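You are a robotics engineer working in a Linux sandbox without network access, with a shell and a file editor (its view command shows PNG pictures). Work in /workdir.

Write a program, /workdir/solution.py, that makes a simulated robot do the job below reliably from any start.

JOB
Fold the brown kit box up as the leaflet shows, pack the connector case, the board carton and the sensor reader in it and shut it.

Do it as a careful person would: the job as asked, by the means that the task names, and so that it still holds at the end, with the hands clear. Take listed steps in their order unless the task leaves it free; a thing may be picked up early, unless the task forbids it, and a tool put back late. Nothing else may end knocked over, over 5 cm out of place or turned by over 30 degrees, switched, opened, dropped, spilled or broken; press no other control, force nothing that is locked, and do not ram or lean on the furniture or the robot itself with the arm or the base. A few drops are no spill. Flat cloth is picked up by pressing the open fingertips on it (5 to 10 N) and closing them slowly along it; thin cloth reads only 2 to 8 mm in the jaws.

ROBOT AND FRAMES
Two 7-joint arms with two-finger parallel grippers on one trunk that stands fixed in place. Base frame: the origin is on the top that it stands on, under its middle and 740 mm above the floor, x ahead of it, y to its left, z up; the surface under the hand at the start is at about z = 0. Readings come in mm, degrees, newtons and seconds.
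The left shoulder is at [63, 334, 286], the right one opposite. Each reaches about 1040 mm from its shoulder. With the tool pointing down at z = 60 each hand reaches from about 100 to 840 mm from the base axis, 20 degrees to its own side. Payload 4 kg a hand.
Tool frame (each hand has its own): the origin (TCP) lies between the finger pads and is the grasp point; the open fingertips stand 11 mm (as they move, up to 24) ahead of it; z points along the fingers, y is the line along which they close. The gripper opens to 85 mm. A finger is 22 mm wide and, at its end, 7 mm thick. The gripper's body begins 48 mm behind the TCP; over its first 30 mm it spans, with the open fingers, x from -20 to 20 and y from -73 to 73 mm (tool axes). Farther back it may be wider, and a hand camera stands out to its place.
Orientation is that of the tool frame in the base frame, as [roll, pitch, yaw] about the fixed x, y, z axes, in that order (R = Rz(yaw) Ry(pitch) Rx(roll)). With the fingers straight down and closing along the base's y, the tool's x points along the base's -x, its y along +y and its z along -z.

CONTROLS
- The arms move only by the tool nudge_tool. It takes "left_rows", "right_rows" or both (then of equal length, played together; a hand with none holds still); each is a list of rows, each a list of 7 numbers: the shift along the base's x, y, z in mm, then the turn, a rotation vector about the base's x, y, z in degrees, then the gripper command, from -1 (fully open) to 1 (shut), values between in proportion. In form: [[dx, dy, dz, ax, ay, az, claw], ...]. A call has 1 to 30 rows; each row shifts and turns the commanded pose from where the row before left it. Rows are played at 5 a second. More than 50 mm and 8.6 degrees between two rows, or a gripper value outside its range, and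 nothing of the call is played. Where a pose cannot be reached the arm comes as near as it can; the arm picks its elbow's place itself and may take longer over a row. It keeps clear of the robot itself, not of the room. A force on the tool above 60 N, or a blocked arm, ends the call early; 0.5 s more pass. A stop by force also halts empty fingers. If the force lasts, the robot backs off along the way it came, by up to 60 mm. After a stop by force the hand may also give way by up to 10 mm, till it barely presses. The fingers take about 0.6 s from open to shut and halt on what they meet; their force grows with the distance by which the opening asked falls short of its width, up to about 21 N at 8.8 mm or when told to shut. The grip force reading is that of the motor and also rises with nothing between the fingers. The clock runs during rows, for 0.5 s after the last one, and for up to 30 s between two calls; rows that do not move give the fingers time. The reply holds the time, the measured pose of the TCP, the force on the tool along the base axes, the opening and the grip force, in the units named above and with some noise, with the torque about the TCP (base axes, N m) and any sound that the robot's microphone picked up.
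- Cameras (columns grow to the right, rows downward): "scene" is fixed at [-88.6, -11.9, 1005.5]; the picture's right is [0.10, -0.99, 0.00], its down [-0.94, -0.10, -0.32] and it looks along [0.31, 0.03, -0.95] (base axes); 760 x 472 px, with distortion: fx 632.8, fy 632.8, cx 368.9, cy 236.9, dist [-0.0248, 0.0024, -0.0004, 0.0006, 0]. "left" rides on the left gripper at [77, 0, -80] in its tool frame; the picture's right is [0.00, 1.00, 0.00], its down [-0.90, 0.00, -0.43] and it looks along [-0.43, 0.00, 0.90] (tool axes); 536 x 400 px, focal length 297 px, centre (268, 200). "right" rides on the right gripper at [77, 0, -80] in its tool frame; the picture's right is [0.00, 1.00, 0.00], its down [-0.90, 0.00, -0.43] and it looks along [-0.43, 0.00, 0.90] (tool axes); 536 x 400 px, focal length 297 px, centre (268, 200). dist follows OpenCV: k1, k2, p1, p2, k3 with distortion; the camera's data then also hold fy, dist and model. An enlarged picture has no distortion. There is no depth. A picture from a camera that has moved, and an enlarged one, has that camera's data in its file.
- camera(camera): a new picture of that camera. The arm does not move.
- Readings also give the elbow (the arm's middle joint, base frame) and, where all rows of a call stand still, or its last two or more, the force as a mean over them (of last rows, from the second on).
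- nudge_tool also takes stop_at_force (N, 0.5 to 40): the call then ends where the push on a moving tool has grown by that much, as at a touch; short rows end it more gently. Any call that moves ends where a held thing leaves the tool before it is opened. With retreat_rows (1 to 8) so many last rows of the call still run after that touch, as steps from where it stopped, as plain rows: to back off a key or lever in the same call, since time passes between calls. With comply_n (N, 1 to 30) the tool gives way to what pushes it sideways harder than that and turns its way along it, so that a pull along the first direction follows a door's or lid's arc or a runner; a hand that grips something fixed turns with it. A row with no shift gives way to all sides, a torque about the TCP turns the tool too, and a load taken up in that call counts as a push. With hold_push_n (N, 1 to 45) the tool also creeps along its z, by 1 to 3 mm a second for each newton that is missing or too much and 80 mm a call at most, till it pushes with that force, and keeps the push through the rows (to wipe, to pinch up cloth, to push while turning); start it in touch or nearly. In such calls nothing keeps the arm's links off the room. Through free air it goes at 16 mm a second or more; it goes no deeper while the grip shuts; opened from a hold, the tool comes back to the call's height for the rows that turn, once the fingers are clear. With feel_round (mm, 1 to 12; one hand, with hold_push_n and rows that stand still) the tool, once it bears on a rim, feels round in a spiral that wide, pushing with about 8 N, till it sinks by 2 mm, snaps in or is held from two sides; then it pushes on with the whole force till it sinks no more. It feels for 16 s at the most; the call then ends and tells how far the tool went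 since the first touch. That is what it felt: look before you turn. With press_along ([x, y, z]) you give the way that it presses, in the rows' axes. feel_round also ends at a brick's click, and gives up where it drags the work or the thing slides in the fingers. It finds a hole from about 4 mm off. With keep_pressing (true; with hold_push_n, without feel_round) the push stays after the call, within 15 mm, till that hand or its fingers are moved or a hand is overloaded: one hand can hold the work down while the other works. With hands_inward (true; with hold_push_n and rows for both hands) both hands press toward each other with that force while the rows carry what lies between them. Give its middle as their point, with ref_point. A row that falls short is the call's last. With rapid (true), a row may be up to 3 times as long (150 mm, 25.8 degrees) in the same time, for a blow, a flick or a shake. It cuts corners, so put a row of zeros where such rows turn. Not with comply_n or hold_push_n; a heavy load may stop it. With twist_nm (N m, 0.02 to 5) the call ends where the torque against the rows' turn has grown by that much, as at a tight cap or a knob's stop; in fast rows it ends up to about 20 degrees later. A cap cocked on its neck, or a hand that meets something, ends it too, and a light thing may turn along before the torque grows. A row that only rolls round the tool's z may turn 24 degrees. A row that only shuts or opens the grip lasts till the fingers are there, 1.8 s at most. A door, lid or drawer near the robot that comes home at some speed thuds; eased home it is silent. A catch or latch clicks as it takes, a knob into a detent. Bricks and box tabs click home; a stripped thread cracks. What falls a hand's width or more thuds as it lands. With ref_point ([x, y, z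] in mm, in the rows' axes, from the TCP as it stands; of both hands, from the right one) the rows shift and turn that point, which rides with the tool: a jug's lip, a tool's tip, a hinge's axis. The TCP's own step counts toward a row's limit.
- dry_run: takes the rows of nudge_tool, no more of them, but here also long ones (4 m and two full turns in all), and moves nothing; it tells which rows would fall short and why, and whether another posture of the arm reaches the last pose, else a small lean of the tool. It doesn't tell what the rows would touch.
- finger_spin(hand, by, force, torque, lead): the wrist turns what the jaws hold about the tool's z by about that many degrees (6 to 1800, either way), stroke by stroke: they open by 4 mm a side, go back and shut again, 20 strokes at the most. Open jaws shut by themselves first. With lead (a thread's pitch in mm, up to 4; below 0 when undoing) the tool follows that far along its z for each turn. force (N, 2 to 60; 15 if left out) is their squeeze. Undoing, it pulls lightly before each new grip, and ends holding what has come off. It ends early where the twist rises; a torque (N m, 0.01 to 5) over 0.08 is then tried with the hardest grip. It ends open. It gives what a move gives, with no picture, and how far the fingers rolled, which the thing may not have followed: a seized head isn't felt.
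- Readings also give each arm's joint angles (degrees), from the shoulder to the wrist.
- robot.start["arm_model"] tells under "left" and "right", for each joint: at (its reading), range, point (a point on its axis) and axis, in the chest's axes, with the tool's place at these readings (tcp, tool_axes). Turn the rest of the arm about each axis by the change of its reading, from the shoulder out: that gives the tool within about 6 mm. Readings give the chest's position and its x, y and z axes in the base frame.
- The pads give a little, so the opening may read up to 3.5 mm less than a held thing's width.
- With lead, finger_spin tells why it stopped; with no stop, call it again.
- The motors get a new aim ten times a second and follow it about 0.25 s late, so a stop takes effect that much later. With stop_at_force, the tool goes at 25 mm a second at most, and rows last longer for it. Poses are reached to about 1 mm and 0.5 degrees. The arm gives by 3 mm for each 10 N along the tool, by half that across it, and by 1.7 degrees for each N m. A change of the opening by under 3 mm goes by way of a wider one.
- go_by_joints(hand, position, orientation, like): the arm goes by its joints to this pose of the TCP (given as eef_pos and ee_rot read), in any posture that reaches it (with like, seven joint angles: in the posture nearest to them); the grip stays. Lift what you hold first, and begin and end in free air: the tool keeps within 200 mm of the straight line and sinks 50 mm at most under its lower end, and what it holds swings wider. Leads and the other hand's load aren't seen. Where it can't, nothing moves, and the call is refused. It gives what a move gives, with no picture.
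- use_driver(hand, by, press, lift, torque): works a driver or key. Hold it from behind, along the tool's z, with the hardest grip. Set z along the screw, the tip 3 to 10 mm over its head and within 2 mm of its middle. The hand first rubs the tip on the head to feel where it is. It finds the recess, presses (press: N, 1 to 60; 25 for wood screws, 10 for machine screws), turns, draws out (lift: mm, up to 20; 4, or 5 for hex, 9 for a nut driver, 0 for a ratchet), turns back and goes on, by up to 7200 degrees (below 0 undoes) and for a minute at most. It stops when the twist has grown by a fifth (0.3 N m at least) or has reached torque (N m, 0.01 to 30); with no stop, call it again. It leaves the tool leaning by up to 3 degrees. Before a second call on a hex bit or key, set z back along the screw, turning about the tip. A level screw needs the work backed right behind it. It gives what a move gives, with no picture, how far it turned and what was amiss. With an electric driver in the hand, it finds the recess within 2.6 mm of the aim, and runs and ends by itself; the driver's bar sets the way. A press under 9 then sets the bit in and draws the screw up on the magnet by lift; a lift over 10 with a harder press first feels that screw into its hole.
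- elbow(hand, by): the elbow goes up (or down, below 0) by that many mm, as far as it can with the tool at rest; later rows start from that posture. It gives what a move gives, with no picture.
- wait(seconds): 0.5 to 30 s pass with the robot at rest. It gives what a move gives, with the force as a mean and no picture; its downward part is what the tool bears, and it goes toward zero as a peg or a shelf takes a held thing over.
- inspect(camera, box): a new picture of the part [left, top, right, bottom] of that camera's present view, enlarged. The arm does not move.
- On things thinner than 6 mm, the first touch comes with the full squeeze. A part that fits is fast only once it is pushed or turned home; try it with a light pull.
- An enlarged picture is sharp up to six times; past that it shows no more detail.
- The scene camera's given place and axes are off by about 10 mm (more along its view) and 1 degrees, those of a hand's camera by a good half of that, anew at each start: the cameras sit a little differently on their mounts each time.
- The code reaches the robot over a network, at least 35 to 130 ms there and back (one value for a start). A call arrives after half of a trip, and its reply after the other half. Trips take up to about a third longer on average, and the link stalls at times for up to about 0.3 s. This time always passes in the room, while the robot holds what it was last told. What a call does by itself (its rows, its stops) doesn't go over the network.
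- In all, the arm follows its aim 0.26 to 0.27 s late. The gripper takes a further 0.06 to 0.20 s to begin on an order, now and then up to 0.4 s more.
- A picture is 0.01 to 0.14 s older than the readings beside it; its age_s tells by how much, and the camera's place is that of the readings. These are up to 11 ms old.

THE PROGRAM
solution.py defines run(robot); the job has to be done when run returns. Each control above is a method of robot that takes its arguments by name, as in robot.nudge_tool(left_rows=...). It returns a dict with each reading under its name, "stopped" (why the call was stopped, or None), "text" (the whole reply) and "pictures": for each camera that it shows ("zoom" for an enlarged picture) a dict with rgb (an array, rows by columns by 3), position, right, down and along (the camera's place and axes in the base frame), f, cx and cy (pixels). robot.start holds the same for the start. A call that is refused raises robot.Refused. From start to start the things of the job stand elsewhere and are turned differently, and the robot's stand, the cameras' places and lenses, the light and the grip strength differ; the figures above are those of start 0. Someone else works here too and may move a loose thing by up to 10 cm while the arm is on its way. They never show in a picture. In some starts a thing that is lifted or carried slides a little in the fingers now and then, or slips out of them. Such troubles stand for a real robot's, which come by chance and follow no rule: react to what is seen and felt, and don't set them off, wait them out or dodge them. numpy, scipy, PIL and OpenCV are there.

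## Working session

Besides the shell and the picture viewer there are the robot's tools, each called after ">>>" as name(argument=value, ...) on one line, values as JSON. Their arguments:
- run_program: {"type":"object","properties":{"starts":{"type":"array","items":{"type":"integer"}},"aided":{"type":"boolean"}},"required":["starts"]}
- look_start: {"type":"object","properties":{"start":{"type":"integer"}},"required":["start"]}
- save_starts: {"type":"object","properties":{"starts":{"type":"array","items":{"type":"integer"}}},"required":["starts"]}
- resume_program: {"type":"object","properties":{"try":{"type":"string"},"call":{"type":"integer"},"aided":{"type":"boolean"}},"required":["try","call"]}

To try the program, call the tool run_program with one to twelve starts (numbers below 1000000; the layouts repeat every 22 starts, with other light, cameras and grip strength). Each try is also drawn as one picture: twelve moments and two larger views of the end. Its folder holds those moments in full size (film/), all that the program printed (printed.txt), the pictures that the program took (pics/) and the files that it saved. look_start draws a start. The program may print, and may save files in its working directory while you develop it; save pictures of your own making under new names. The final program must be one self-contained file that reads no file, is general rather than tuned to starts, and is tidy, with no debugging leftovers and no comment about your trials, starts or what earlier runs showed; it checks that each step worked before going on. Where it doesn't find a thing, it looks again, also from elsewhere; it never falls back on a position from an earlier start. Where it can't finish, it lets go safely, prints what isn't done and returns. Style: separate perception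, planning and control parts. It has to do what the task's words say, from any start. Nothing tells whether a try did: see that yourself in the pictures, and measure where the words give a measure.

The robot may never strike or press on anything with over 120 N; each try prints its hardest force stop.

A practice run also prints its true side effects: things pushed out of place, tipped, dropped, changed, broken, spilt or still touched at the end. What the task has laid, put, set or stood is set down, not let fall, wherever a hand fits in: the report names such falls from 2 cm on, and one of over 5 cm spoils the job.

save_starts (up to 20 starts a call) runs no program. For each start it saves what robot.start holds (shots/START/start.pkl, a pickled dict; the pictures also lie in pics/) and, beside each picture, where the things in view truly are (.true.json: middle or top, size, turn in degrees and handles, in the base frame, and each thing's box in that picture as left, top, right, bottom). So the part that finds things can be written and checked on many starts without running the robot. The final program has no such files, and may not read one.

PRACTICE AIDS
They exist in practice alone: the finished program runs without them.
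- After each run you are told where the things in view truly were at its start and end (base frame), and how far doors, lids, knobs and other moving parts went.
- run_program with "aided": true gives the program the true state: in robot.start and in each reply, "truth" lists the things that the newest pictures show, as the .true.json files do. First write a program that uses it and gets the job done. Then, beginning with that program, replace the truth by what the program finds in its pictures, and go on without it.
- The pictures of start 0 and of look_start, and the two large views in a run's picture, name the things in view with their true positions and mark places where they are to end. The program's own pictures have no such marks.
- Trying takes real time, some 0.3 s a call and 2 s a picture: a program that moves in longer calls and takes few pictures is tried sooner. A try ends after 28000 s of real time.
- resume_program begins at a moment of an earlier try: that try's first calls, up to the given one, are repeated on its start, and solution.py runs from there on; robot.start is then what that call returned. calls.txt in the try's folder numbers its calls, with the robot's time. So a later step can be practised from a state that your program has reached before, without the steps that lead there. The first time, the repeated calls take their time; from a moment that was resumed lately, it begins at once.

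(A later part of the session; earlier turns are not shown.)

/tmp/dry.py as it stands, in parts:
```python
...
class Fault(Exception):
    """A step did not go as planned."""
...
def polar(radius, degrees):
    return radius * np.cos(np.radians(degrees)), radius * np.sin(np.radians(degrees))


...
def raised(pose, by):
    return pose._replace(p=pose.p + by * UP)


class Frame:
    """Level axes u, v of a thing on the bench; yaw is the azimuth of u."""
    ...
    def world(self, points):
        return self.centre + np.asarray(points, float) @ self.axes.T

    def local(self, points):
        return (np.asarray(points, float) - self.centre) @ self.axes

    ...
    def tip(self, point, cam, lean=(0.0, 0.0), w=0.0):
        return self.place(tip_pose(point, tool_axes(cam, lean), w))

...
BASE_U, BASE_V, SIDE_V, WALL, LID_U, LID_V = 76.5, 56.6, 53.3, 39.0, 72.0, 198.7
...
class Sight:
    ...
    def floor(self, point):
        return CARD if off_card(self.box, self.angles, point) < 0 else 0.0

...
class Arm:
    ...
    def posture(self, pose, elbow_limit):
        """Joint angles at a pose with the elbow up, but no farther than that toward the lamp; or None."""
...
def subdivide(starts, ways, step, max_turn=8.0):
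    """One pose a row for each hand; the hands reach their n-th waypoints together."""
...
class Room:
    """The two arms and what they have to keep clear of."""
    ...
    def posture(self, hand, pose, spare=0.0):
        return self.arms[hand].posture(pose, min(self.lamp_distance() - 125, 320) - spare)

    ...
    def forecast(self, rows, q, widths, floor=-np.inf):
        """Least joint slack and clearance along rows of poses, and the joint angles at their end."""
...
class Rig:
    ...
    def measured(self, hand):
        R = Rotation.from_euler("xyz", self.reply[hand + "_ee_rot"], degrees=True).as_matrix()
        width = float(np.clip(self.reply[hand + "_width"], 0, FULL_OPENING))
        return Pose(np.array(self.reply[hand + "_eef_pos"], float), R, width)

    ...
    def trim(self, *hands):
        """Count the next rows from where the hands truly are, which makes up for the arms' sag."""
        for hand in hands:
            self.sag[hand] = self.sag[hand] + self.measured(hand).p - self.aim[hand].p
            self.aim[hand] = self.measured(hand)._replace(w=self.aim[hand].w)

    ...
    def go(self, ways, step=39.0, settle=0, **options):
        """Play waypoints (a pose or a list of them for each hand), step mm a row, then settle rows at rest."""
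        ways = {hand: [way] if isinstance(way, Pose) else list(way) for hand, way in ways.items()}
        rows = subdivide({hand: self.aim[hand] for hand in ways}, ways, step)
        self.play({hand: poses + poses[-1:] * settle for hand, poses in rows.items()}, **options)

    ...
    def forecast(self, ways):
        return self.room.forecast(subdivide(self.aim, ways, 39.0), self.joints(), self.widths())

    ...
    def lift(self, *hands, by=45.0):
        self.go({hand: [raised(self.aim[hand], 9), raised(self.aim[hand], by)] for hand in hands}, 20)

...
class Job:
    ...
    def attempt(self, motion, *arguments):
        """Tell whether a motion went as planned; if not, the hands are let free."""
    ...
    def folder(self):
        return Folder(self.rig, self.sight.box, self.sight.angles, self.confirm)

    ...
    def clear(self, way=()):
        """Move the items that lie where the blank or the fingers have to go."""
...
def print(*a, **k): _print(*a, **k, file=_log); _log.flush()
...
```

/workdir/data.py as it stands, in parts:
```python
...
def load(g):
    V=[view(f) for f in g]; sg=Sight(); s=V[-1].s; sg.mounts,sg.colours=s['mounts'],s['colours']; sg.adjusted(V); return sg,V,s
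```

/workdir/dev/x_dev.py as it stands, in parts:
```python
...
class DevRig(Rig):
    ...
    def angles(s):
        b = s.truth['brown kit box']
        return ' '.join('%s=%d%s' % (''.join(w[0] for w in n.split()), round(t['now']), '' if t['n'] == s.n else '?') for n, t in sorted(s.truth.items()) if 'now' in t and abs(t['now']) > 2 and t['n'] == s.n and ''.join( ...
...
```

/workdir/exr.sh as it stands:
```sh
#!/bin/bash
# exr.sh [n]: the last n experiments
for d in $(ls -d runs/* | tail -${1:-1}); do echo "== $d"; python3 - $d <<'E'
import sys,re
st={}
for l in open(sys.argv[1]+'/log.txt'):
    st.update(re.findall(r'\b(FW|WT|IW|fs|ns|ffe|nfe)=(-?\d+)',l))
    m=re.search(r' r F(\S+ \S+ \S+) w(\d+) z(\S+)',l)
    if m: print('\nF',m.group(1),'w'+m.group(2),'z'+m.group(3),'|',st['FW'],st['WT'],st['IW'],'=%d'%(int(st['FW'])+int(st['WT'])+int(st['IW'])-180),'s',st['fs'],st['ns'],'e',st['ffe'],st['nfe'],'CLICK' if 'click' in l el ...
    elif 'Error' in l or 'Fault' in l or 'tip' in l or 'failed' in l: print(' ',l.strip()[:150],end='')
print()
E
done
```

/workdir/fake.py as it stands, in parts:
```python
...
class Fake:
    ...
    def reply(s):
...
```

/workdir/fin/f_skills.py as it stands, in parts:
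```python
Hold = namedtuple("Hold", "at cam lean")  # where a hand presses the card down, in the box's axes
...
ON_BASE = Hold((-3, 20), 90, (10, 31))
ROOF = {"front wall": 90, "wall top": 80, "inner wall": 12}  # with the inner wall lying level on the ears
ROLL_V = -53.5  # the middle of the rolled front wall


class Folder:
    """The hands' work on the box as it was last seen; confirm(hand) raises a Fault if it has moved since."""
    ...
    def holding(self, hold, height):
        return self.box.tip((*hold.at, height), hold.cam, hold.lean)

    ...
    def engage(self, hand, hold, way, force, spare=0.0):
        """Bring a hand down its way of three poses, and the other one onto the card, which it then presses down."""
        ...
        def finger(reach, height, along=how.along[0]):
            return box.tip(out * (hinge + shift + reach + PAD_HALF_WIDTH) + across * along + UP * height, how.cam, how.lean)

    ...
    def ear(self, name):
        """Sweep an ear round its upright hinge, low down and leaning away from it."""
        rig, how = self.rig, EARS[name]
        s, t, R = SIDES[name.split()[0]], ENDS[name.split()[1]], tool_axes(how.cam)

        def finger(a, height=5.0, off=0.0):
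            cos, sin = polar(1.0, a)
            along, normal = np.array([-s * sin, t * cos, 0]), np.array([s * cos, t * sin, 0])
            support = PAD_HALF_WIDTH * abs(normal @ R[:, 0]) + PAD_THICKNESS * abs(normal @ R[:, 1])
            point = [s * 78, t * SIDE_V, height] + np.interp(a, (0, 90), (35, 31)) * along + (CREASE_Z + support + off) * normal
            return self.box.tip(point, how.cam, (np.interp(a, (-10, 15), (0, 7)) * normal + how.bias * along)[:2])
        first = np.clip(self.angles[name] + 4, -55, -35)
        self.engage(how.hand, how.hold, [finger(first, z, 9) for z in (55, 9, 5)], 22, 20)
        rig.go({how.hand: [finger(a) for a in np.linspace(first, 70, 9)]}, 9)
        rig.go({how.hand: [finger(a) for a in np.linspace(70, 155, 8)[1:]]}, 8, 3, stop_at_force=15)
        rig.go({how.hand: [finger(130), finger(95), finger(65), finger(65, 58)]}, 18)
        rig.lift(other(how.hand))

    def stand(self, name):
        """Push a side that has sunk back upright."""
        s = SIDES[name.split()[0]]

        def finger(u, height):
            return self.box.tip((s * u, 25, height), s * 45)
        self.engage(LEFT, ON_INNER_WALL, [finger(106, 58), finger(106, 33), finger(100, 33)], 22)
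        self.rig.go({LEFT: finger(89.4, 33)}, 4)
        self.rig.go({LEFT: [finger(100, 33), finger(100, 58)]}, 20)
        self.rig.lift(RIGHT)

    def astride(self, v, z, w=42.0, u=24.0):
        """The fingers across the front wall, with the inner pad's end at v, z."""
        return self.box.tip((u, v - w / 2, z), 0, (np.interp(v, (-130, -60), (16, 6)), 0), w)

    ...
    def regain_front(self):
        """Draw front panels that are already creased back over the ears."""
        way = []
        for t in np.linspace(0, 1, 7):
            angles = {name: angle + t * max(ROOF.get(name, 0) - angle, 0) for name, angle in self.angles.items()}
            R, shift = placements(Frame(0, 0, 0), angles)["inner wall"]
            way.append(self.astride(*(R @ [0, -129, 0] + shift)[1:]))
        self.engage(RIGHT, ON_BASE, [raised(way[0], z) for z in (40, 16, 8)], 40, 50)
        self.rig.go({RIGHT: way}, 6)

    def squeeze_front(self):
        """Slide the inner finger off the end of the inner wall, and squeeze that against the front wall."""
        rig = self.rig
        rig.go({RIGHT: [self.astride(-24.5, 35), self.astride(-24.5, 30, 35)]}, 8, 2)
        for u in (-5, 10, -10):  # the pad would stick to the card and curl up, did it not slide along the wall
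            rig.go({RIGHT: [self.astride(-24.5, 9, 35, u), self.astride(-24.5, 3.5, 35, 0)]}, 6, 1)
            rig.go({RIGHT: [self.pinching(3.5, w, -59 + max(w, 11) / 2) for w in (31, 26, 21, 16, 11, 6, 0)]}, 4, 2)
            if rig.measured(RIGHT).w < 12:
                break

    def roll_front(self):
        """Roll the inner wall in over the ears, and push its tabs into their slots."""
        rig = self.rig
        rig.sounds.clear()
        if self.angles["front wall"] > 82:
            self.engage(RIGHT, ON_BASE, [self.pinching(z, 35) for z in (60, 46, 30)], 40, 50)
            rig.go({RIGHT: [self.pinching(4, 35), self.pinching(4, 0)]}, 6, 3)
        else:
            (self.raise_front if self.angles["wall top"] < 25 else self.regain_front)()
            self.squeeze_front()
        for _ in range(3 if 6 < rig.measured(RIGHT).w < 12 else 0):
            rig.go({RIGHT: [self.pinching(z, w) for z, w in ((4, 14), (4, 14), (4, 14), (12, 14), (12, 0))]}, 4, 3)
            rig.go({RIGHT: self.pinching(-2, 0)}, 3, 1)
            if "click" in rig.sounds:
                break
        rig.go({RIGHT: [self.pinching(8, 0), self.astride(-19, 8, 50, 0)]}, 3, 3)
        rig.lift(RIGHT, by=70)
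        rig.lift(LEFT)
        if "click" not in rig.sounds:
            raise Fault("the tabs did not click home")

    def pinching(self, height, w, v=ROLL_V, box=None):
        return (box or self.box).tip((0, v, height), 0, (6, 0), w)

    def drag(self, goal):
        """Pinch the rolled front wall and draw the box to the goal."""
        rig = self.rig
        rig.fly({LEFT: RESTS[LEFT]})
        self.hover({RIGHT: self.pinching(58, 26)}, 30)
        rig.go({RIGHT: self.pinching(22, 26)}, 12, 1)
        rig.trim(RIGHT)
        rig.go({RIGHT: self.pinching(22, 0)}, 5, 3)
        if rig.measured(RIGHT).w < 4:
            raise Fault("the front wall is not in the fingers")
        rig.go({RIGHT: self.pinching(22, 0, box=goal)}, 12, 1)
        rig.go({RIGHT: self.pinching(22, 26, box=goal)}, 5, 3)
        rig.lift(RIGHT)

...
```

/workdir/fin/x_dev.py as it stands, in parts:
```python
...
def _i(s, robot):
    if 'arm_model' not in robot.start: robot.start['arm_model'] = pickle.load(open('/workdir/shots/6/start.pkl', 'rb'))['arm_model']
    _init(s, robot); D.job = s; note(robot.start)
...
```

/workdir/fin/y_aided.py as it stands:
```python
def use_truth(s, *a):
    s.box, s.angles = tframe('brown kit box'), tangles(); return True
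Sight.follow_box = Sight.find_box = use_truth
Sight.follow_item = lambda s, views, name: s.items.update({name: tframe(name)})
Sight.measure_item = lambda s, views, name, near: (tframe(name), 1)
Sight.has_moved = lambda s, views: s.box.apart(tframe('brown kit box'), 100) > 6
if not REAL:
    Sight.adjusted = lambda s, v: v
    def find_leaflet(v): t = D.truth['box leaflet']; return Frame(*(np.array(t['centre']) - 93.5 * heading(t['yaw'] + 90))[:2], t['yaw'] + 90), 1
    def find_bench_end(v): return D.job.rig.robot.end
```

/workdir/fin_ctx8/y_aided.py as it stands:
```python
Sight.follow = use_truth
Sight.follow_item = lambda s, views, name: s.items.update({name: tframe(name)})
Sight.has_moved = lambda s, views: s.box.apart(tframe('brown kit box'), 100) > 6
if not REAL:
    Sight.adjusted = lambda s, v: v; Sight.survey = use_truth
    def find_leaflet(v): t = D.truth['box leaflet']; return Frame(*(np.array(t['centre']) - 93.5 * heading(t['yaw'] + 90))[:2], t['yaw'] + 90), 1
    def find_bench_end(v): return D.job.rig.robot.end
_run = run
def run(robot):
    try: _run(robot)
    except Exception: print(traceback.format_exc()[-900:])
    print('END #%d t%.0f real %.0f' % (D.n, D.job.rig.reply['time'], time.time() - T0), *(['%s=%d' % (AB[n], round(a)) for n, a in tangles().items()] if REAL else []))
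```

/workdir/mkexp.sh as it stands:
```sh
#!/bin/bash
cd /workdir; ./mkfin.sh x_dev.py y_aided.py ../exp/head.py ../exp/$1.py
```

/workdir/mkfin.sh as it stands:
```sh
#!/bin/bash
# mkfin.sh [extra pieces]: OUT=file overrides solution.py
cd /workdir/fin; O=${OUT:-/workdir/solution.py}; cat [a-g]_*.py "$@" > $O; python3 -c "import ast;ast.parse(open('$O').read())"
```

>>> resume_program(try="058_start7", call=261, aided=true)

```text
start 7: the program ran to its end; ended at 584 s after 17 calls; force stops 0; side effects: kit box is still touched; kit box front is still touched; kit box inner is still touched; picture: runs/066_start7/film.png
truly, at the start (base frame, mm): brown kit box middle [167.0, 18.0, 2.0], turned -2.0 degrees; connector case middle [320.0, 218.0, 9.0], turned -154.0 degrees; brown kit box inside top [167.0, 19.0, 3.0], turned -2.0 degrees; board carton middle [239.0, 339.0, 9.0], turned 129.0 degrees; sensor reader middle [242.0, -243.0, 9.0], turned 148.0 degrees; box leaflet middle [514.0, 119.0, 133.0], turned -92.0 degrees; brown kit box right side middle [263.0, 14.0, 2.0], turned to 0.0 degrees (shut 90.0, open 0.0); brown kit box right front ear middle [260.0, -63.0, 2.0], turned to -0.0 degrees (shut 90.0, open 0.0); brown kit box right back ear middle [266.0, 89.0, 2.0], turned to 0.0 degrees (shut 90.0, open 0.0); brown kit box right lid wing middle [259.0, 164.0, 2.0], turned to 0.0 degrees (shut 90.0, open 0.0); brown kit box front wall middle [164.0, -59.0, 2.0], turned to -0.0 degrees (shut 90.0, open 0.0); brown kit box wall top middle [163.0, -81.0, 2.0], turned to -0.0 degrees (shut 90.0, open 0.0); brown kit box back wall middle [170.0, 94.0, 2.0], turned to -0.0 degrees (shut 90.0, open 0.0); brown kit box inner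 wall middle [162.0, -104.0, 2.0], turned to 0.0 degrees (shut 90.0, open 0.0); brown kit box lid middle [173.0, 165.0, 2.0], turned to -0.0 degrees (shut 90.0, open 0.0); brown kit box left side middle [71.0, 21.0, 2.0], turned to 0.0 degrees (shut 90.0, open 0.0)
truly, at the end (base frame, mm): brown kit box middle [231.0, -32.0, 1.0], turned 0.0 degrees; connector case middle [321.0, 278.0, 9.0], turned -90.0 degrees; brown kit box inside top [231.0, -31.0, 3.0], turned 0.0 degrees; board carton middle [320.0, 355.0, 9.0], turned 90.0 degrees; sensor reader middle [325.0, -246.0, 9.0], turned 90.0 degrees; brown kit box wall top middle [232.0, -85.0, 42.0], turned to 61.5 degrees (shut 90.0, open 0.0); brown kit box inner wall middle [232.0, -83.0, 24.0], turned to 118.0 degrees (shut 90.0, open 0.0); brown kit box front wall middle [232.0, -89.0, 21.0], turned to 90.5 degrees (shut 90.0, open 0.0); brown kit box right front ear middle [285.0, -85.0, 22.0], turned to 89.9 degrees (shut 90.0, open 0.0); brown kit box back wall middle [231.0, 44.0, 1.0], turned to 0.3 degrees (shut 90.0, open 0.0); brown kit box right back ear middle [286.0, 24.0, 22.0], turned to 82.4 degrees (shut 90.0, open 0.0); brown kit box left front ear middle [179.0, -86.0, 22.0], turned to 89.9 degrees (shut 90.0, open 0.0); brown kit box left back ear middle [176.0, 24.0, 22.0], turned to 81.3 degrees (shut 90.0, open 0.0); brown kit box right side middle [309.0, -32.0, 21.0], turned to 87.5 degrees (shut 90.0, open 0.0); brown kit box left side middle [154.0, -33.0, 21.0], turned to 87.4 degrees (shut 90.0, open 0.0); brown kit box lid middle [231.0, 115.0, 2.0], turned to -0.1 degrees (shut 90.0, open 0.0)
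truly, parts that move: brown kit box right side turns from 90 (shut) to 0 (open) degrees: 0 at the start, 0 to 87.8 on the way, 87.5 at the end; brown kit box right front ear turns from 90 (shut) to 0 (open) degrees: -0 at the start, -0 to 102 on the way, 89.9 at the end; brown kit box right back ear turns from 90 (shut) to 0 (open) degrees: 0 at the start, 0 to 82.5 on the way, 82.4 at the end; brown kit box right lid wing turns from 90 (shut) to 0 (open) degrees: 0 at the start, 0 to 0 on the way, 0 at the end; brown kit box front wall turns from 90 (shut) to 0 (open) degrees: -0 at the start, -0 to 91.8 on the way, 90.5 at the end; brown kit box wall top turns from 90 (shut) to 0 (open) degrees: -0 at the start, -0 to 71 on the way, 61.5 at the end; brown kit box back wall turns from 90 (shut) to 0 (open) degrees: -0 at the start, -0 to 0.4 on the way, 0.3 at the end; brown kit box inner wall turns from 90 (shut) to 0 (open) degrees: 0 at the start, 0 to 118 on the way, 118 at the end
```

```bash
cd /workdir && ./exr.sh 2
```

```text
== runs/065_start16

F 1 -2 0 w42 z68.4 | 91 8 7 =-74 s 83 83 e 91 91   
F -2 1 5 w46 z46.0 | 92 64 13 =-11 s 82 82 e 102 102   
F -4 -4 31 w38 z42.5 | 92 69 13 =-6 s 84 84 e 102 102   
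F 6 -9 42 w39 z41.9 | 92 70 14 =-4 s 84 84 e 102 102   
F 2 -5 11 w45 z23.0 | 91 74 20 =5 s 86 86 e 99 99   
F 6 -4 8 w44 z15.2 | 91 74 16 =1 s 86 86 e 98 98   
F -5 -1 5 w42 z11.7 | 89 78 16 =3 s 87 87 e 96 96   
F -4 0 5 w40 z12.6 | 86 78 15 =-1 s 87 87 e 90 90   
F -3 0 4 w40 z12.7 | 86 78 15 =-1 s 87 87 e 90 90   
== runs/066_start7

F 0 -2 1 w42 z70.2 | 91 7 5 =-77 s 83 82 e 90 91   
F 1 1 6 w44 z47.3 | 92 62 15 =-11 s 82 82 e 102 102   
F -2 -6 22 w37 z40.1 | 91 64 31 =6 s 84 84 e 102 101   
F 4 -7 8 w36 z29.2 | 91 66 59 =36 s 86 86 e 95 95   
F 2 -9 5 w24 z18.8 | 91 68 82 =61 s 87 87 e 93 93   
F -3 -2 0 w25 z14.2 | 89 71 81 =61 s 87 87 e 91 91  STOP 
F 1 -4 3 w26 z14.4 | 90 70 80 =60 s 87 87 e 92 92   
F -4 -5 2 w20 z9.5 | 90 71 90 =71 s 87 87 e 92 92   
F -4 -4 0 w13 z9.7 | 90 70 104 =84 s 88 88 e 90 90   
F -4 -6 -1 w9 z9.5 | 90 69 111 =90 s 88 88 e 90 90   
F -5 -6 24 w9 z6.5 | 90 70 110 =90 s 88 88 e 90 90   
F 1 -5 -3 w9 z12.9 | 90 64 116 =90 s 88 88 e 90 90   
F -1 -9 30 w9 z8.9 | 90 64 116 =90 s 88 88 e 90 90   box=(231 -32 1 y0)
F 1 -5 0 w9 z13.5 | 90 62 118 =90 s 88 87 e 90 90   
```

```bash
cd /workdir && OUT=/tmp/m.py ./mkfin.sh && cat > /tmp/s.py <<'E'
import sys,pickle,itertools; sys.path.insert(0,'/tmp')
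from m import *
st=pickle.load(open('/workdir/shots/6/start.pkl','rb'))
room=Room(st); room.leaflet=Frame(400,0,0)
res=[]
for box in [Frame(232,-32,0)]:
  for ur,lr in ((35,6),(35,12),(45,8)):
    R=box.tip((ur,-53.5,3),0,(lr,0),9)
    qR=room.posture(RIGHT,R,50)
    L0=box.tip((-3,20,3),90,(10,31)); qL=room.posture(LEFT,L0)
    for cam,lu,lv,ul in itertools.product((90,135,180),(0,-8,-15),(10,20,30),(-45,-58)):
        L=box.tip((ul,-51,38),cam,(lu,lv))
        rows=subdivide({LEFT:L0},{LEFT:[raised(L0,55),raised(L,20),L]},20)
        s,c,q=room.forecast(rows,{LEFT:qL,RIGHT:qR},{LEFT:0,RIGHT:9})
        res.append((round(c,1),round(s),ur,lr,cam,lu,lv,ul))
for r in sorted(res,reverse=True)[:14]: print(r)
print([r for r in sorted(res,reverse=True) if r[4]==90][:5])
E
python3 /tmp/s.py
```

```text
(24.9, 1, 45, 8, 90, -15, 30, -58)
(24.9, -3, 45, 8, 135, -8, 30, -45)
(24.9, -6, 45, 8, 135, 0, 30, -58)
(24.9, -20, 45, 8, 180, -8, 20, -45)
(24.9, -45, 45, 8, 180, -8, 10, -58)
(24.8, -7, 45, 8, 135, -8, 20, -45)
(24.2, -30, 45, 8, 180, 0, 30, -58)
(24.1, -13, 45, 8, 135, 0, 20, -58)
(24.1, -20, 35, 12, 180, -8, 20, -45)
(24.1, -30, 35, 12, 180, 0, 30, -58)
(24.1, -45, 35, 12, 180, -8, 10, -58)
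(23.7, 1, 35, 12, 90, -15, 30, -58)
(23.6, 3, 45, 8, 90, -8, 30, -58)
(23.6, -24, 45, 8, 135, -8, 10, -58)
[(24.9, 1, 45, 8, 90, -15, 30, -58), (23.7, 1, 35, 12, 90, -15, 30, -58), (23.6, 3, 45, 8, 90, -8, 30, -58), (22.2, 3, 35, 12, 90, -8, 30, -58), (22.0, 7, 45, 8, 90, -15, 20, -58)]
```

```bash
cd /workdir && sed -i 's/for r in sorted(res,reverse=True)\[:14\]: print(r)/for r in [r for r in sorted(res,reverse=True) if r[1]>4][:14]: print(r)/; s/^print(\[r.*//; s/((35,6),(35,12),(45,8))/((0,6),(24,6),(40,6))/; s/(90,135,180),(0,-8,-15),(10,20,30),(-45,-58)/(45,70,90),(8,0,-8,-15),(15,22,30),(-30,-45,-58)/' /tmp/s.py && cat >> /tmp/s.py <<'E'
for ur in (0,24): print([r for r in sorted(res,reverse=True) if r[1]>4 and r[2]==ur][:5])
E
python3 /tmp/s.py
```

```text
(17.1, 6, 40, 6, 90, -15, 22, -58)
(12.4, 6, 40, 6, 90, -15, 15, -58)
(11.7, 7, 40, 6, 70, -15, 22, -58)
(11.4, 8, 40, 6, 90, -8, 22, -58)
(9.2, 6, 40, 6, 90, -15, 22, -45)
(8.9, 6, 40, 6, 90, 0, 30, -58)
(6.4, 8, 40, 6, 70, -15, 15, -58)
(6.2, 8, 40, 6, 45, -15, 22, -58)
(5.3, 8, 40, 6, 70, -8, 22, -58)
(5.3, 6, 24, 6, 90, -15, 22, -58)
(5.0, 6, 40, 6, 90, -15, 15, -45)
(4.4, 7, 40, 6, 70, -15, 22, -45)
(3.7, 6, 40, 6, 70, 0, 30, -58)
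(2.4, 8, 40, 6, 90, 0, 22, -58)
[(-10.7, 6, 0, 6, 90, -15, 22, -58), (-14.2, 6, 0, 6, 90, 0, 30, -58), (-16.1, 7, 0, 6, 70, -15, 22, -58), (-16.5, 6, 0, 6, 90, -15, 15, -58), (-16.7, 8, 0, 6, 90, 8, 30, -58)]
[(5.3, 6, 24, 6, 90, -15, 22, -58), (1.1, 6, 24, 6, 90, -15, 15, -58), (-0.1, 8, 24, 6, 90, -8, 22, -58), (-0.1, 7, 24, 6, 70, -15, 22, -58), (-1.5, 6, 24, 6, 90, 0, 30, -58)]
```

```bash
cd /workdir && python3 - <<'E'
import re
p='fin/f_skills.py'; s=open(p).read()
a=s.index('    def squeeze_front(self):'); b=s.index('    def drag(self, goal):')
s=s[:a]+'''    def squeeze_front(self):
        """Lead the inner wall down with the inner fingertip, while the outer finger backs the front wall."""
        rig = self.rig
        rig.go({RIGHT: self.astride(-24.5, 31)}, 5, 1, stop_at_force=18)
        # The pad would stick to the card and curl up, did it not also slide along the wall.
        for v, z, u in ((-24.5, 26, 16), (-29, 17, 2), (-34, 10.5, -10), (-39, 7.5, 2), (-44, 8, -8), (-48, 9, 0)):
            rig.go({RIGHT: self.astride(v, z, v + BASE_V + 2, u)}, 5, 1, stop_at_force=22)
        rig.go({RIGHT: [self.pinching(9, 6), self.pinching(9, 0)]}, 4, 3)

    def latch_front(self):
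        """Push the pinched inner wall down till its tabs click; if need be again, and with the other hand too."""
        rig = self.rig
        rig.go({RIGHT: self.pinching(-3, 0)}, 3, 1)
        if "click" not in rig.sounds:
            rig.go({RIGHT: self.pinching(4, 14)}, 4, 2)
            rig.go({RIGHT: [self.pinching(12, 14, 40), self.pinching(12, 0, 40)]}, 6, 3)
            rig.go({RIGHT: self.pinching(-3, 0, 40)}, 3, 1)
        if "click" not in rig.sounds:
            rig.go({LEFT: [self.holding(ON_BASE, 58), self.holding(ON_ROLL, 58), self.holding(ON_ROLL, 44)]}, 20)
            rig.go({LEFT: self.holding(ON_ROLL, 26)}, 3, 2)

    def roll_front(self):
        """Roll the inner wall in over the ears, and push its tabs into their slots."""
        rig = self.rig
        rig.sounds.clear()
        if self.angles["front wall"] > 82:
            self.engage(RIGHT, ON_BASE, [self.pinching(z, 35) for z in (60, 50, 50)], 40, 50)
            rig.go({RIGHT: [self.pinching(9, 35), self.pinching(9, 0)]}, 5, 3, stop_at_force=18)
        else:
            (self.raise_front if self.angles["wall top"] < 25 else self.regain_front)()
            self.squeeze_front()
        if 6 < rig.measured(RIGHT).w < 12:
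            self.latch_front()
        along = self.box.local(rig.aim[RIGHT].p)[0]
        rig.go({RIGHT: [self.pinching(9, 0, along), self.astride(-19, 9, 50, along)]}, 3, 3)
        rig.lift(RIGHT, by=70)
        rig.lift(LEFT)
        if "click" not in rig.sounds:
            raise Fault("the tabs did not click home")

    def pinching(self, height, w, u=0.0, box=None):
        return (box or self.box).tip((u, ROLL_V, height), 0, (6, 0), w)

'''+s[b:]
s=s.replace('''        self.rig.go({RIGHT: way}, 6)
''','''        self.rig.go({RIGHT: way}, 5, stop_at_force=18)
''')
s=s.replace('''ROLL_V = -53.5  # the middle of the rolled front wall
''','''ROLL_V = -53.5  # the middle of the rolled front wall
ON_ROLL = Hold((-56, ROLL_V), 90, (-15, 22))
''')
s=s.replace("np.linspace(70, 155, 8)[1:]]}, 8, 3","np.linspace(70, 155 if t > 0 else 164, 8)[1:]]}, 8, 3")
s=s.replace("finger(89.4, 33)}, 4)","finger(86.5, 33)}, 4, 1)")
open(p,'w').write(s)
E
cat > exp/roll6.py <<'E'
import json
def experiment(job):
    rig = job.rig; b = job.sight.box
    V = json.load(open('/workdir/exp/var.json')); V.update(V.get('by', {}).get('%d' % rig.reply['time'], {})); print('time', rig.reply['time'])
    dv, dz = V.get('dv', 0), V.get('dz', 0)
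    job.sight.box = Frame(*b.world((0, dv, 0))[:2], b.yaw); job.sight.box.centre[2] = dz
    f = job.folder(); A = f.astride
    rig.aim[RIGHT] = rig.aim[RIGHT]._replace(w=42.0); rig.trim(RIGHT); rig.aim[LEFT] = rig.aim[LEFT]._replace(w=0.0)
    def wall(a):
        reach, height = polar(82, a)
        return A(-BASE_V - reach - np.interp(a, (20, 90), (4, 8)), height - 14)
    def roof(a):
        reach, height = polar(33, a)
        return A(-BASE_V + reach - polar(8, a)[1], 42.5 + height)
    def rest(self):
        rig.go({RIGHT: [wall(a) for a in range(20, 91, 10)]}, 10)
        rig.go({RIGHT: [roof(a) for a in range(75, -1, -15)]}, 6)
    Folder.raise_front = rest
    job.attempt(Folder.roll_front, f)
E
cat > exp/var.json <<'E'
{"dv":3,"dz":-1, "by":{"553":{"dv":2.5,"dz":0}}}
E
./mkexp.sh roll6
```

```text
(no output)
```

>>> resume_program(try="058_start16", call=252, aided=true)

```text
start 16: the program ran to its end; ended at 579 s after 18 calls; force stops 0; side effects: none; picture: runs/067_start16/film.png
truly, at the start (base frame, mm): brown kit box middle [94.0, 139.0, 2.0], turned -90.0 degrees; connector case middle [192.0, 318.0, 9.0], turned -4.0 degrees; brown kit box inside top [95.0, 139.0, 3.0], turned -90.0 degrees; board carton middle [242.0, 431.0, 9.0], turned 134.0 degrees; sensor reader middle [191.0, -109.0, 9.0], turned 135.0 degrees; box leaflet middle [490.0, 121.0, 133.0], turned -84.0 degrees; brown kit box lid flap middle [307.0, 139.0, 2.0], turned to 0.0 degrees (shut 90.0, open 0.0); brown kit box right lid wing middle [243.0, 53.0, 2.0], turned to 0.0 degrees (shut 90.0, open 0.0); brown kit box lid middle [241.0, 139.0, 2.0], turned to -0.0 degrees (shut 90.0, open 0.0); brown kit box right back ear middle [169.0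, 43.0, 2.0], turned to 0.0 degrees (shut 90.0, open 0.0); hub hood middle [245.0, 825.0, 40.0], turned -90.0 degrees; brown kit box left lid wing middle [244.0, 225.0, 2.0], turned to 0.0 degrees (shut 90.0, open 0.0); brown kit box back wall middle [170.0, 139.0, 2.0], turned to -0.0 degrees (shut 90.0, open 0.0); brown kit box right side middle [93.0, 43.0, 2.0], turned to 0.0 degrees (shut 90.0, open 0.0); brown kit box left back ear middle [170.0, 235.0, 2.0], turned to 0.0 degrees (shut 90.0, open 0.0)
truly, at the end (base frame, mm): brown kit box middle [232.0, -33.0, 2.0], turned 0.0 degrees; connector case middle [322.0, 354.0, 9.0], turned -89.0 degrees; brown kit box inside top [232.0, -32.0, 3.0], turned 0.0 degrees; board carton middle [324.0, 278.0, 9.0], turned 90.0 degrees; sensor reader middle [325.0, -245.0, 9.0], turned 89.0 degrees; brown kit box inner wall middle [233.0, -97.0, 51.0], turned to 34.3 degrees (shut 90.0, open 0.0); brown kit box right back ear middle [288.0, 23.0, 22.0], turned to 82.7 degrees (shut 90.0, open 0.0); brown kit box left back ear middle [177.0, 24.0, 22.0], turned to 80.4 degrees (shut 90.0, open 0.0); brown kit box back wall middle [232.0, 43.0, 2.0], turned to 0.2 degrees (shut 90.0, open 0.0); brown kit box right side middle [310.0, -33.0, 21.0], turned to 86.2 degrees (shut 90.0, open 0.0); brown kit box left side middle [155.0, -33.0, 21.0], turned to 87.7 degrees (shut 90.0, open 0.0); brown kit box wall top middle [233.0, -113.0, 36.0], turned to 56.0 degrees (shut 90.0, open 0.0); brown kit box right front ear middle [286.0, -89.0, 23.0], turned to 83.9 degrees (shut 90.0, open 0.0); brown kit box left front ear middle [179.0, -89.0, 22.0], turned to 85.0 degrees (shut 90.0, open 0.0); brown kit box front wall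 middle [233.0, -102.0, 17.0], turned to 51.9 degrees (shut 90.0, open 0.0); brown kit box lid middle [232.0, 114.0, 2.0], turned to -0.0 degrees (shut 90.0, open 0.0)
truly, parts that move: brown kit box lid flap turns from 90 (shut) to 0 (open) degrees: 0 at the start, 0 to 0 on the way, 0 at the end; brown kit box right lid wing turns from 90 (shut) to 0 (open) degrees: 0 at the start, 0 to 0 on the way, 0 at the end; brown kit box lid turns from 90 (shut) to 0 (open) degrees: -0 at the start, -0 to 0.1 on the way, -0 at the end; brown kit box right back ear turns from 90 (shut) to 0 (open) degrees: 0 at the start, 0 to 82.7 on the way, 82.7 at the end; brown kit box left lid wing turns from 90 (shut) to 0 (open) degrees: 0 at the start, 0 to 0 on the way, 0 at the end; brown kit box back wall turns from 90 (shut) to 0 (open) degrees: -0 at the start, -0 to 0.4 on the way, 0.2 at the end; brown kit box right side turns from 90 (shut) to 0 (open) degrees: 0 at the start, 0 to 90.8 on the way, 86.2 at the end; brown kit box left back ear turns from 90 (shut) to 0 (open) degrees: 0 at the start, 0 to 80.4 on the way, 80.4 at the end
```

>>> resume_program(try="058_start7", call=261, aided=true)

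```text
start 7: the program ran to its end; ended at 594 s after 19 calls; force stops 0; side effects: none; picture: runs/068_start7/film.png
truly, at the start (base frame, mm): brown kit box middle [167.0, 18.0, 2.0], turned -2.0 degrees; connector case middle [320.0, 218.0, 9.0], turned -154.0 degrees; brown kit box inside top [167.0, 19.0, 3.0], turned -2.0 degrees; board carton middle [239.0, 339.0, 9.0], turned 129.0 degrees; sensor reader middle [242.0, -243.0, 9.0], turned 148.0 degrees; box leaflet middle [514.0, 119.0, 133.0], turned -92.0 degrees; brown kit box right side middle [263.0, 14.0, 2.0], turned to 0.0 degrees (shut 90.0, open 0.0); brown kit box right front ear middle [260.0, -63.0, 2.0], turned to -0.0 degrees (shut 90.0, open 0.0); brown kit box right back ear middle [266.0, 89.0, 2.0], turned to 0.0 degrees (shut 90.0, open 0.0); brown kit box right lid wing middle [259.0, 164.0, 2.0], turned to 0.0 degrees (shut 90.0, open 0.0); brown kit box front wall middle [164.0, -59.0, 2.0], turned to -0.0 degrees (shut 90.0, open 0.0); brown kit box wall top middle [163.0, -81.0, 2.0], turned to -0.0 degrees (shut 90.0, open 0.0); brown kit box back wall middle [170.0, 94.0, 2.0], turned to -0.0 degrees (shut 90.0, open 0.0); brown kit box inner wall middle [162.0, -104.0, 2.0], turned to 0.0 degrees (shut 90.0, open 0.0); brown kit box lid middle [173.0, 165.0, 2.0], turned to -0.0 degrees (shut 90.0, open 0.0); brown kit box left side middle [71.0, 21.0, 2.0], turned to 0.0 degrees (shut 90.0, open 0.0)
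truly, at the end (base frame, mm): brown kit box middle [231.0, -33.0, 2.0], turned 0.0 degrees; connector case middle [321.0, 278.0, 9.0], turned -90.0 degrees; brown kit box inside top [231.0, -31.0, 3.0], turned 0.0 degrees; board carton middle [320.0, 355.0, 9.0], turned 90.0 degrees; sensor reader middle [325.0, -246.0, 9.0], turned 90.0 degrees; brown kit box inner wall middle [231.0, -107.0, 57.0], turned to 28.0 degrees (shut 90.0, open 0.0); brown kit box right back ear middle [287.0, 24.0, 22.0], turned to 82.5 degrees (shut 90.0, open 0.0); brown kit box left back ear middle [175.0, 24.0, 23.0], turned to 81.3 degrees (shut 90.0, open 0.0); brown kit box back wall middle [231.0, 44.0, 2.0], turned to 0.2 degrees (shut 90.0, open 0.0); brown kit box right side middle [309.0, -32.0, 21.0], turned to 86.3 degrees (shut 90.0, open 0.0); brown kit box left side middle [153.0, -33.0, 21.0], turned to 85.0 degrees (shut 90.0, open 0.0); brown kit box right front ear middle [285.0, -88.0, 22.0], turned to 83.9 degrees (shut 90.0, open 0.0); brown kit box left front ear middle [177.0, -89.0, 23.0], turned to 82.8 degrees (shut 90.0, open 0.0); brown kit box front wall middle [231.0, -101.0, 17.0], turned to 51.4 degrees (shut 90.0, open 0.0); brown kit box lid middle [231.0, 115.0, 2.0], turned to 0.1 degrees (shut 90.0, open 0.0); brown kit box right lid wing middle [317.0, 117.0, 2.0], turned to 0.2 degrees (shut 90.0, open 0.0)
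truly, parts that move: brown kit box right side turns from 90 (shut) to 0 (open) degrees: 0 at the start, 0 to 87.4 on the way, 86.3 at the end; brown kit box right front ear turns from 90 (shut) to 0 (open) degrees: -0 at the start, -0 to 102 on the way, 83.9 at the end; brown kit box right back ear turns from 90 (shut) to 0 (open) degrees: 0 at the start, 0 to 82.5 on the way, 82.5 at the end; brown kit box right lid wing turns from 90 (shut) to 0 (open) degrees: 0 at the start, 0 to 0.2 on the way, 0.2 at the end; brown kit box front wall turns from 90 (shut) to 0 (open) degrees: -0 at the start, -0 to 91.8 on the way, 51.4 at the end; brown kit box wall top turns from 90 (shut) to 0 (open) degrees: -0 at the start, -0 to 76.9 on the way, 32.9 at the end; brown kit box back wall turns from 90 (shut) to 0 (open) degrees: -0 at the start, -0 to 0.4 on the way, 0.2 at the end; brown kit box inner wall turns from 90 (shut) to 0 (open) degrees: 0 at the start, 0 to 59.3 on the way, 28 at the end
```

```bash
cd /workdir && ./exr.sh 2
```

```text
== runs/067_start16

F 1 -2 0 w42 z68.4 | 91 8 7 =-74 s 83 83 e 91 91   
F -3 1 5 w45 z45.8 | 92 64 13 =-11 s 82 82 e 102 102   
F 0 0 3 w44 z33.9 | 91 90 13 =14 s 89 89 e 96 96   
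F 9 -10 9 w38 z30.6 | 91 96 16 =23 s 90 90 e 95 94   
F 6 -7 7 w32 z20.3 | 91 98 33 =42 s 91 91 e 94 94   
F 7 -7 6 w26 z12.7 | 91 98 49 =58 s 91 91 e 93 93   
F -11 -4 10 w24 z11.7 | 91 98 55 =64 s 91 91 e 92 92   
F 4 -3 7 w22 z11.6 | 89 96 60 =65 s 90 91 e 90 90   
F -10 2 4 w22 z11.7 | 88 95 62 =65 s 90 90 e 89 89   
F -10 1 4 w21 z11.8 | 89 93 65 =67 s 89 90 e 89 90   
F 0 -1 1 w51 z9.7 | 79 56 34 =-11 s 87 89 e 88 89   
F 0 -1 -1 w50 z79.3 | 52 56 34 =-38 s 86 88 e 84 85     A motion failed: the tabs did not click home
F 0 -1 -1 w50 z139.4 | 52 56 34 =-38 s 86 88 e 84 85   
== runs/068_start7

F 0 -2 0 w42 z70.2 | 91 6 5 =-78 s 83 82 e 90 90   
F -1 1 6 w44 z47.4 | 92 63 15 =-10 s 82 82 e 102 102   
F -2 2 8 w44 z37.0 | 91 67 33 =11 s 85 85 e 100 100   
F 6 -9 9 w36 z31.1 | 91 70 49 =30 s 86 86 e 96 96   
F -2 -1 0 w30 z20.5 | 90 77 59 =46 s 87 87 e 94 94  STOP 
F 3 -6 7 w34 z20.7 | 89 26 32 =-33 s 87 86 e 90 90   
F 18 -11 16 w33 z19.3 | 90 21 33 =-36 s 87 86 e 90 90   
F -4 -5 19 w34 z17.1 | 88 21 38 =-33 s 87 86 e 89 89   
F 11 -3 18 w35 z16.9 | 88 21 38 =-33 s 87 86 e 89 89   
F 0 -4 12 w35 z16.4 | 83 24 41 =-32 s 87 86 e 89 88   
F 0 -4 12 w35 z16.4 | 82 24 41 =-33 s 87 86 e 89 88   
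F 0 -1 0 w50 z9.8 | 76 30 28 =-46 s 86 85 e 88 87   
F 0 -1 0 w50 z80.7 | 51 33 28 =-68 s 86 85 e 84 83     A motion failed: the tabs did not click home
F 0 0 0 w50 z140.7 | 51 33 28 =-68 s 86 85 e 84 83   
```

```bash
cd /workdir && python3 - <<'E'
p='fin/f_skills.py'; s=open(p).read()
a=s.index('    def squeeze_front(self):'); b=s.index('    def latch_front(self):')
s=s[:a]+'''    def squeeze_front(self):
        """Lead the inner wall down with the inner fingertip, while the outer finger backs the front wall."""
        rig = self.rig

        def backing(w, z, u):
            return self.astride(w - BASE_V - 4, z, w, u)
        rig.go({RIGHT: self.astride(-25, 31)}, 5, 1, stop_at_force=18)
        # The pad would stick to the card and curl up, did it not also slide along the wall.
        for way in ([backing(29, 29, 24), backing(29, 24, 14)], backing(25.5, 16, 0), backing(22, 9, -12)):
            rig.go({RIGHT: way}, 5, 1, stop_at_force=22)
        # Rising, it helps the tabs over the floor.
        rig.go({RIGHT: [backing(17, 12, -12)] + [self.pinching(13.5, w, -12) for w in (11, 6, 0)]}, 4, 3)

'''+s[b:]
s=s.replace('''        rig.go({RIGHT: self.pinching(-3, 0)}, 3, 1)
        if "click" not in rig.sounds:
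            rig.go({RIGHT: self.pinching(4, 14)}, 4, 2)
''','''        rig.go({RIGHT: self.pinching(-2, 0, -12)}, 3, 1)
        if "click" not in rig.sounds:
            rig.go({RIGHT: self.pinching(5, 14, -12)}, 4, 2)
''')
s=s.replace('''rig.go({RIGHT: [self.pinching(9, 35), self.pinching(9, 0)]}, 5, 3, stop_at_force=18)''','''rig.go({RIGHT: [self.pinching(13, 35, -12), self.pinching(13, 0, -12)]}, 5, 3, stop_at_force=18)''')
s=s.replace("[self.pinching(z, 35) for z in (60, 50, 50)]","[self.pinching(z, 35, -12) for z in (60, 50, 50)]")
open(p,'w').write(s)
E
./mkexp.sh roll6
```

```text
(no output)
```

>>> resume_program(try="058_start16", call=252, aided=true)

```text
start 16: the program ran to its end; ended at 576 s after 15 calls; force stops 0; side effects: none; picture: runs/069_start16/film.png
truly, at the start (base frame, mm): brown kit box middle [94.0, 139.0, 2.0], turned -90.0 degrees; connector case middle [192.0, 318.0, 9.0], turned -4.0 degrees; brown kit box inside top [95.0, 139.0, 3.0], turned -90.0 degrees; board carton middle [242.0, 431.0, 9.0], turned 134.0 degrees; sensor reader middle [191.0, -109.0, 9.0], turned 135.0 degrees; box leaflet middle [490.0, 121.0, 133.0], turned -84.0 degrees; brown kit box lid flap middle [307.0, 139.0, 2.0], turned to 0.0 degrees (shut 90.0, open 0.0); brown kit box right lid wing middle [243.0, 53.0, 2.0], turned to 0.0 degrees (shut 90.0, open 0.0); brown kit box lid middle [241.0, 139.0, 2.0], turned to -0.0 degrees (shut 90.0, open 0.0); brown kit box right back ear middle [169.0, 43.0, 2.0], turned to 0.0 degrees (shut 90.0, open 0.0); hub hood middle [245.0, 825.0, 40.0], turned -90.0 degrees; brown kit box left lid wing middle [244.0, 225.0, 2.0], turned to 0.0 degrees (shut 90.0, open 0.0); brown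 kit box back wall middle [170.0, 139.0, 2.0], turned to -0.0 degrees (shut 90.0, open 0.0); brown kit box right side middle [93.0, 43.0, 2.0], turned to 0.0 degrees (shut 90.0, open 0.0); brown kit box left back ear middle [170.0, 235.0, 2.0], turned to 0.0 degrees (shut 90.0, open 0.0)
truly, at the end (base frame, mm): brown kit box middle [232.0, -33.0, 2.0], turned 0.0 degrees; connector case middle [322.0, 354.0, 9.0], turned -89.0 degrees; brown kit box inside top [232.0, -32.0, 3.0], turned 0.0 degrees; board carton middle [324.0, 278.0, 9.0], turned 90.0 degrees; sensor reader middle [325.0, -245.0, 9.0], turned 89.0 degrees; brown kit box inner wall middle [232.0, -97.0, 50.0], turned to 35.8 degrees (shut 90.0, open 0.0); brown kit box right back ear middle [288.0, 23.0, 22.0], turned to 82.7 degrees (shut 90.0, open 0.0); brown kit box left back ear middle [177.0, 24.0, 22.0], turned to 80.4 degrees (shut 90.0, open 0.0); brown kit box back wall middle [232.0, 43.0, 2.0], turned to 0.1 degrees (shut 90.0, open 0.0); brown kit box right side middle [310.0, -33.0, 21.0], turned to 86.2 degrees (shut 90.0, open 0.0); brown kit box left side middle [155.0, -33.0, 21.0], turned to 87.7 degrees (shut 90.0, open 0.0); brown kit box wall top middle [232.0, -113.0, 36.0], turned to 55.9 degrees (shut 90.0, open 0.0); brown kit box right front ear middle [286.0, -89.0, 23.0], turned to 83.8 degrees (shut 90.0, open 0.0); brown kit box left front ear middle [179.0, -89.0, 22.0], turned to 85.0 degrees (shut 90.0, open 0.0); brown kit box front wall middle [232.0, -102.0, 17.0], turned to 51.7 degrees (shut 90.0, open 0.0); brown kit box lid middle [232.0, 114.0, 2.0], turned to 0.0 degrees (shut 90.0, open 0.0)
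truly, parts that move: brown kit box lid flap turns from 90 (shut) to 0 (open) degrees: 0 at the start, 0 to 0 on the way, 0 at the end; brown kit box right lid wing turns from 90 (shut) to 0 (open) degrees: 0 at the start, 0 to 0 on the way, 0 at the end; brown kit box lid turns from 90 (shut) to 0 (open) degrees: -0 at the start, -0 to 0.1 on the way, 0 at the end; brown kit box right back ear turns from 90 (shut) to 0 (open) degrees: 0 at the start, 0 to 82.7 on the way, 82.7 at the end; brown kit box left lid wing turns from 90 (shut) to 0 (open) degrees: 0 at the start, 0 to 0 on the way, 0 at the end; brown kit box back wall turns from 90 (shut) to 0 (open) degrees: -0 at the start, -0 to 1 on the way, 0.1 at the end; brown kit box right side turns from 90 (shut) to 0 (open) degrees: 0 at the start, 0 to 90.6 on the way, 86.2 at the end; brown kit box left back ear turns from 90 (shut) to 0 (open) degrees: 0 at the start, 0 to 80.4 on the way, 80.4 at the end
```

>>> resume_program(try="058_start7", call=261, aided=true)

```text
start 7: the program ran to its end; ended at 585 s after 19 calls; force stops 0; side effects: none; picture: runs/070_start7/film.png
truly, at the start (base frame, mm): brown kit box middle [167.0, 18.0, 2.0], turned -2.0 degrees; connector case middle [320.0, 218.0, 9.0], turned -154.0 degrees; brown kit box inside top [167.0, 19.0, 3.0], turned -2.0 degrees; board carton middle [239.0, 339.0, 9.0], turned 129.0 degrees; sensor reader middle [242.0, -243.0, 9.0], turned 148.0 degrees; box leaflet middle [514.0, 119.0, 133.0], turned -92.0 degrees; brown kit box right side middle [263.0, 14.0, 2.0], turned to 0.0 degrees (shut 90.0, open 0.0); brown kit box right front ear middle [260.0, -63.0, 2.0], turned to -0.0 degrees (shut 90.0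, open 0.0); brown kit box right back ear middle [266.0, 89.0, 2.0], turned to 0.0 degrees (shut 90.0, open 0.0); brown kit box right lid wing middle [259.0, 164.0, 2.0], turned to 0.0 degrees (shut 90.0, open 0.0); brown kit box front wall middle [164.0, -59.0, 2.0], turned to -0.0 degrees (shut 90.0, open 0.0); brown kit box wall top middle [163.0, -81.0, 2.0], turned to -0.0 degrees (shut 90.0, open 0.0); brown kit box back wall middle [170.0, 94.0, 2.0], turned to -0.0 degrees (shut 90.0, open 0.0); brown kit box inner wall middle [162.0, -104.0, 2.0], turned to 0.0 degrees (shut 90.0, open 0.0); brown kit box lid middle [173.0, 165.0, 2.0], turned to -0.0 degrees (shut 90.0, open 0.0); brown kit box left side middle [71.0, 21.0, 2.0], turned to 0.0 degrees (shut 90.0, open 0.0)
truly, at the end (base frame, mm): brown kit box middle [231.0, -33.0, 2.0], turned 0.0 degrees; connector case middle [321.0, 278.0, 9.0], turned -90.0 degrees; brown kit box inside top [231.0, -31.0, 3.0], turned 0.0 degrees; board carton middle [320.0, 355.0, 9.0], turned 90.0 degrees; sensor reader middle [325.0, -246.0, 9.0], turned 90.0 degrees; brown kit box wall top middle [232.0, -86.0, 41.0], turned to 81.0 degrees (shut 90.0, open 0.0); brown kit box right back ear middle [286.0, 24.0, 21.0], turned to 82.5 degrees (shut 90.0, open 0.0); brown kit box left back ear middle [176.0, 24.0, 21.0], turned to 81.3 degrees (shut 90.0, open 0.0); brown kit box back wall middle [231.0, 43.0, 2.0], turned to 0.2 degrees (shut 90.0, open 0.0); brown kit box inner wall middle [231.0, -83.0, 22.0], turned to 97.9 degrees (shut 90.0, open 0.0); brown kit box front wall middle [232.0, -90.0, 21.0], turned to 89.3 degrees (shut 90.0, open 0.0); brown kit box left front ear middle [179.0, -86.0, 22.0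], turned to 89.5 degrees (shut 90.0, open 0.0); brown kit box right side middle [308.0, -32.0, 21.0], turned to 88.9 degrees (shut 90.0, open 0.0); brown kit box left side middle [154.0, -33.0, 21.0], turned to 88.5 degrees (shut 90.0, open 0.0); brown kit box right front ear middle [284.0, -86.0, 21.0], turned to 89.5 degrees (shut 90.0, open 0.0); brown kit box lid middle [231.0, 114.0, 2.0], turned to 0.1 degrees (shut 90.0, open 0.0)
truly, parts that move: brown kit box right side turns from 90 (shut) to 0 (open) degrees: 0 at the start, 0 to 90.4 on the way, 88.9 at the end; brown kit box right front ear turns from 90 (shut) to 0 (open) degrees: -0 at the start, -0 to 102.5 on the way, 89.5 at the end; brown kit box right back ear turns from 90 (shut) to 0 (open) degrees: 0 at the start, 0 to 82.5 on the way, 82.5 at the end; brown kit box right lid wing turns from 90 (shut) to 0 (open) degrees: 0 at the start, 0 to 0 on the way, 0 at the end; brown kit box front wall turns from 90 (shut) to 0 (open) degrees: -0 at the start, -0 to 91.9 on the way, 89.3 at the end; brown kit box wall top turns from 90 (shut) to 0 (open) degrees: -0 at the start, -0 to 97.8 on the way, 81 at the end; brown kit box back wall turns from 90 (shut) to 0 (open) degrees: -0 at the start, -0 to 0.4 on the way, 0.2 at the end; brown kit box inner wall turns from 90 (shut) to 0 (open) degrees: 0 at the start, 0 to 110.4 on the way, 97.9 at the end
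```

```bash
cd /workdir && ./exr.sh 2
```

```text
== runs/069_start16

F 1 -2 0 w42 z68.4 | 91 8 7 =-74 s 83 83 e 91 91   
F -3 1 5 w45 z45.8 | 92 64 13 =-11 s 82 82 e 102 102   
F 0 0 3 w44 z33.4 | 90 91 13 =14 s 89 89 e 94 94   
F 6 -5 6 w31 z28.1 | 91 99 24 =34 s 90 90 e 92 92   
F 7 -3 5 w28 z19.3 | 91 98 40 =49 s 90 90 e 92 92   
F 5 -4 6 w24 z11.3 | 91 98 54 =63 s 91 90 e 90 90   
F 5 -2 -6 w20 z12.5 | 88 89 71 =68 s 89 90 e 89 89   box=(232 -33 2 y0)
F -1 -1 1 w51 z9.5 | 79 56 36 =-9 s 87 89 e 88 88   box=(232 -33 1 y0)
F 0 0 0 w50 z79.7 | 52 56 36 =-36 s 86 88 e 84 85     A motion failed: the tabs did not click home
F -1 0 0 w50 z139.7 | 52 56 36 =-36 s 86 88 e 84 85   
== runs/070_start7

F 0 -2 0 w42 z70.2 | 91 6 5 =-78 s 83 82 e 90 90   
F 0 0 6 w44 z47.9 | 92 61 15 =-12 s 82 82 e 102 102   
F -2 2 8 w44 z37.0 | 91 62 39 =12 s 84 84 e 100 100   
F -1 0 1 w30 z27.8 | 91 84 41 =36 s 88 88 e 95 95  STOP 
F 2 -1 4 w30 z27.5 | 91 85 41 =37 s 88 88 e 95 95   
F -1 1 3 w29 z20.4 | 90 97 40 =47 s 90 90 e 92 92  STOP 
F -1 0 2 w25 z18.0 | 90 98 48 =56 s 90 90 e 90 90  STOP 
F 2 1 2 w25 z18.2 | 89 98 47 =54 s 90 90 e 90 90   
F -1 2 2 w36 z13.2 | 88 96 48 =52 s 90 90 e 89 89  STOP 
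F 1 0 1 w23 z11.1 | 88 96 61 =65 s 90 90 e 89 89  STOP 
F 0 0 3 w23 z11.1 | 88 96 60 =64 s 90 90 e 89 89   
F 3 -6 -2 w9 z13.2 | 90 70 110 =90 s 89 88 e 90 90   
F 1 -8 26 w9 z7.9 | 90 81 100 =91 s 89 88 e 90 90 CLICK  
F 1 0 0 w50 z10.3 | 89 81 98 =88 s 89 88 e 90 90   
F 0 0 0 w50 z80.2 | 89 81 98 =88 s 89 88 e 90 90   
```

```bash
cd /workdir && python3 - <<'E'
p='fin/f_skills.py'; s=open(p).read()
a=s.index('        # Rising, it helps the tabs over the floor.'); b=s.index('    def latch_front(self):')
s=s[:a]+'''        rig.go({RIGHT: backing(16, 11, -12)}, 4)
        for pull in (5, 8, 11):  # the fingers alone are too weak to draw the tabs over the floor
            rig.go({RIGHT: [self.pinching(14, 0, -12, pull / 2), self.pinching(16, 0, -12, pull)]}, 2, 1)
            rig.go({RIGHT: self.pinching(13, 0, -12)}, 3, 1)
            if rig.measured(RIGHT).w < 12:
                break

'''+s[b:]
s=s.replace('''    def pinching(self, height, w, u=0.0, box=None):
        return (box or self.box).tip((u, ROLL_V, height), 0, (6, 0), w)''','''    def pinching(self, height, w, u=0.0, pull=0.0, box=None):
        return (box or self.box).tip((u, ROLL_V - pull, height), 0, (6, 0), w)''')
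open(p,'w').write(s)
E
cat > exp/var.json <<'E'
{"dv":3,"dz":-1, "by":{"553":{"dv":-3,"dz":1}}}
E
./mkexp.sh roll6
```

```text
(no output)
```

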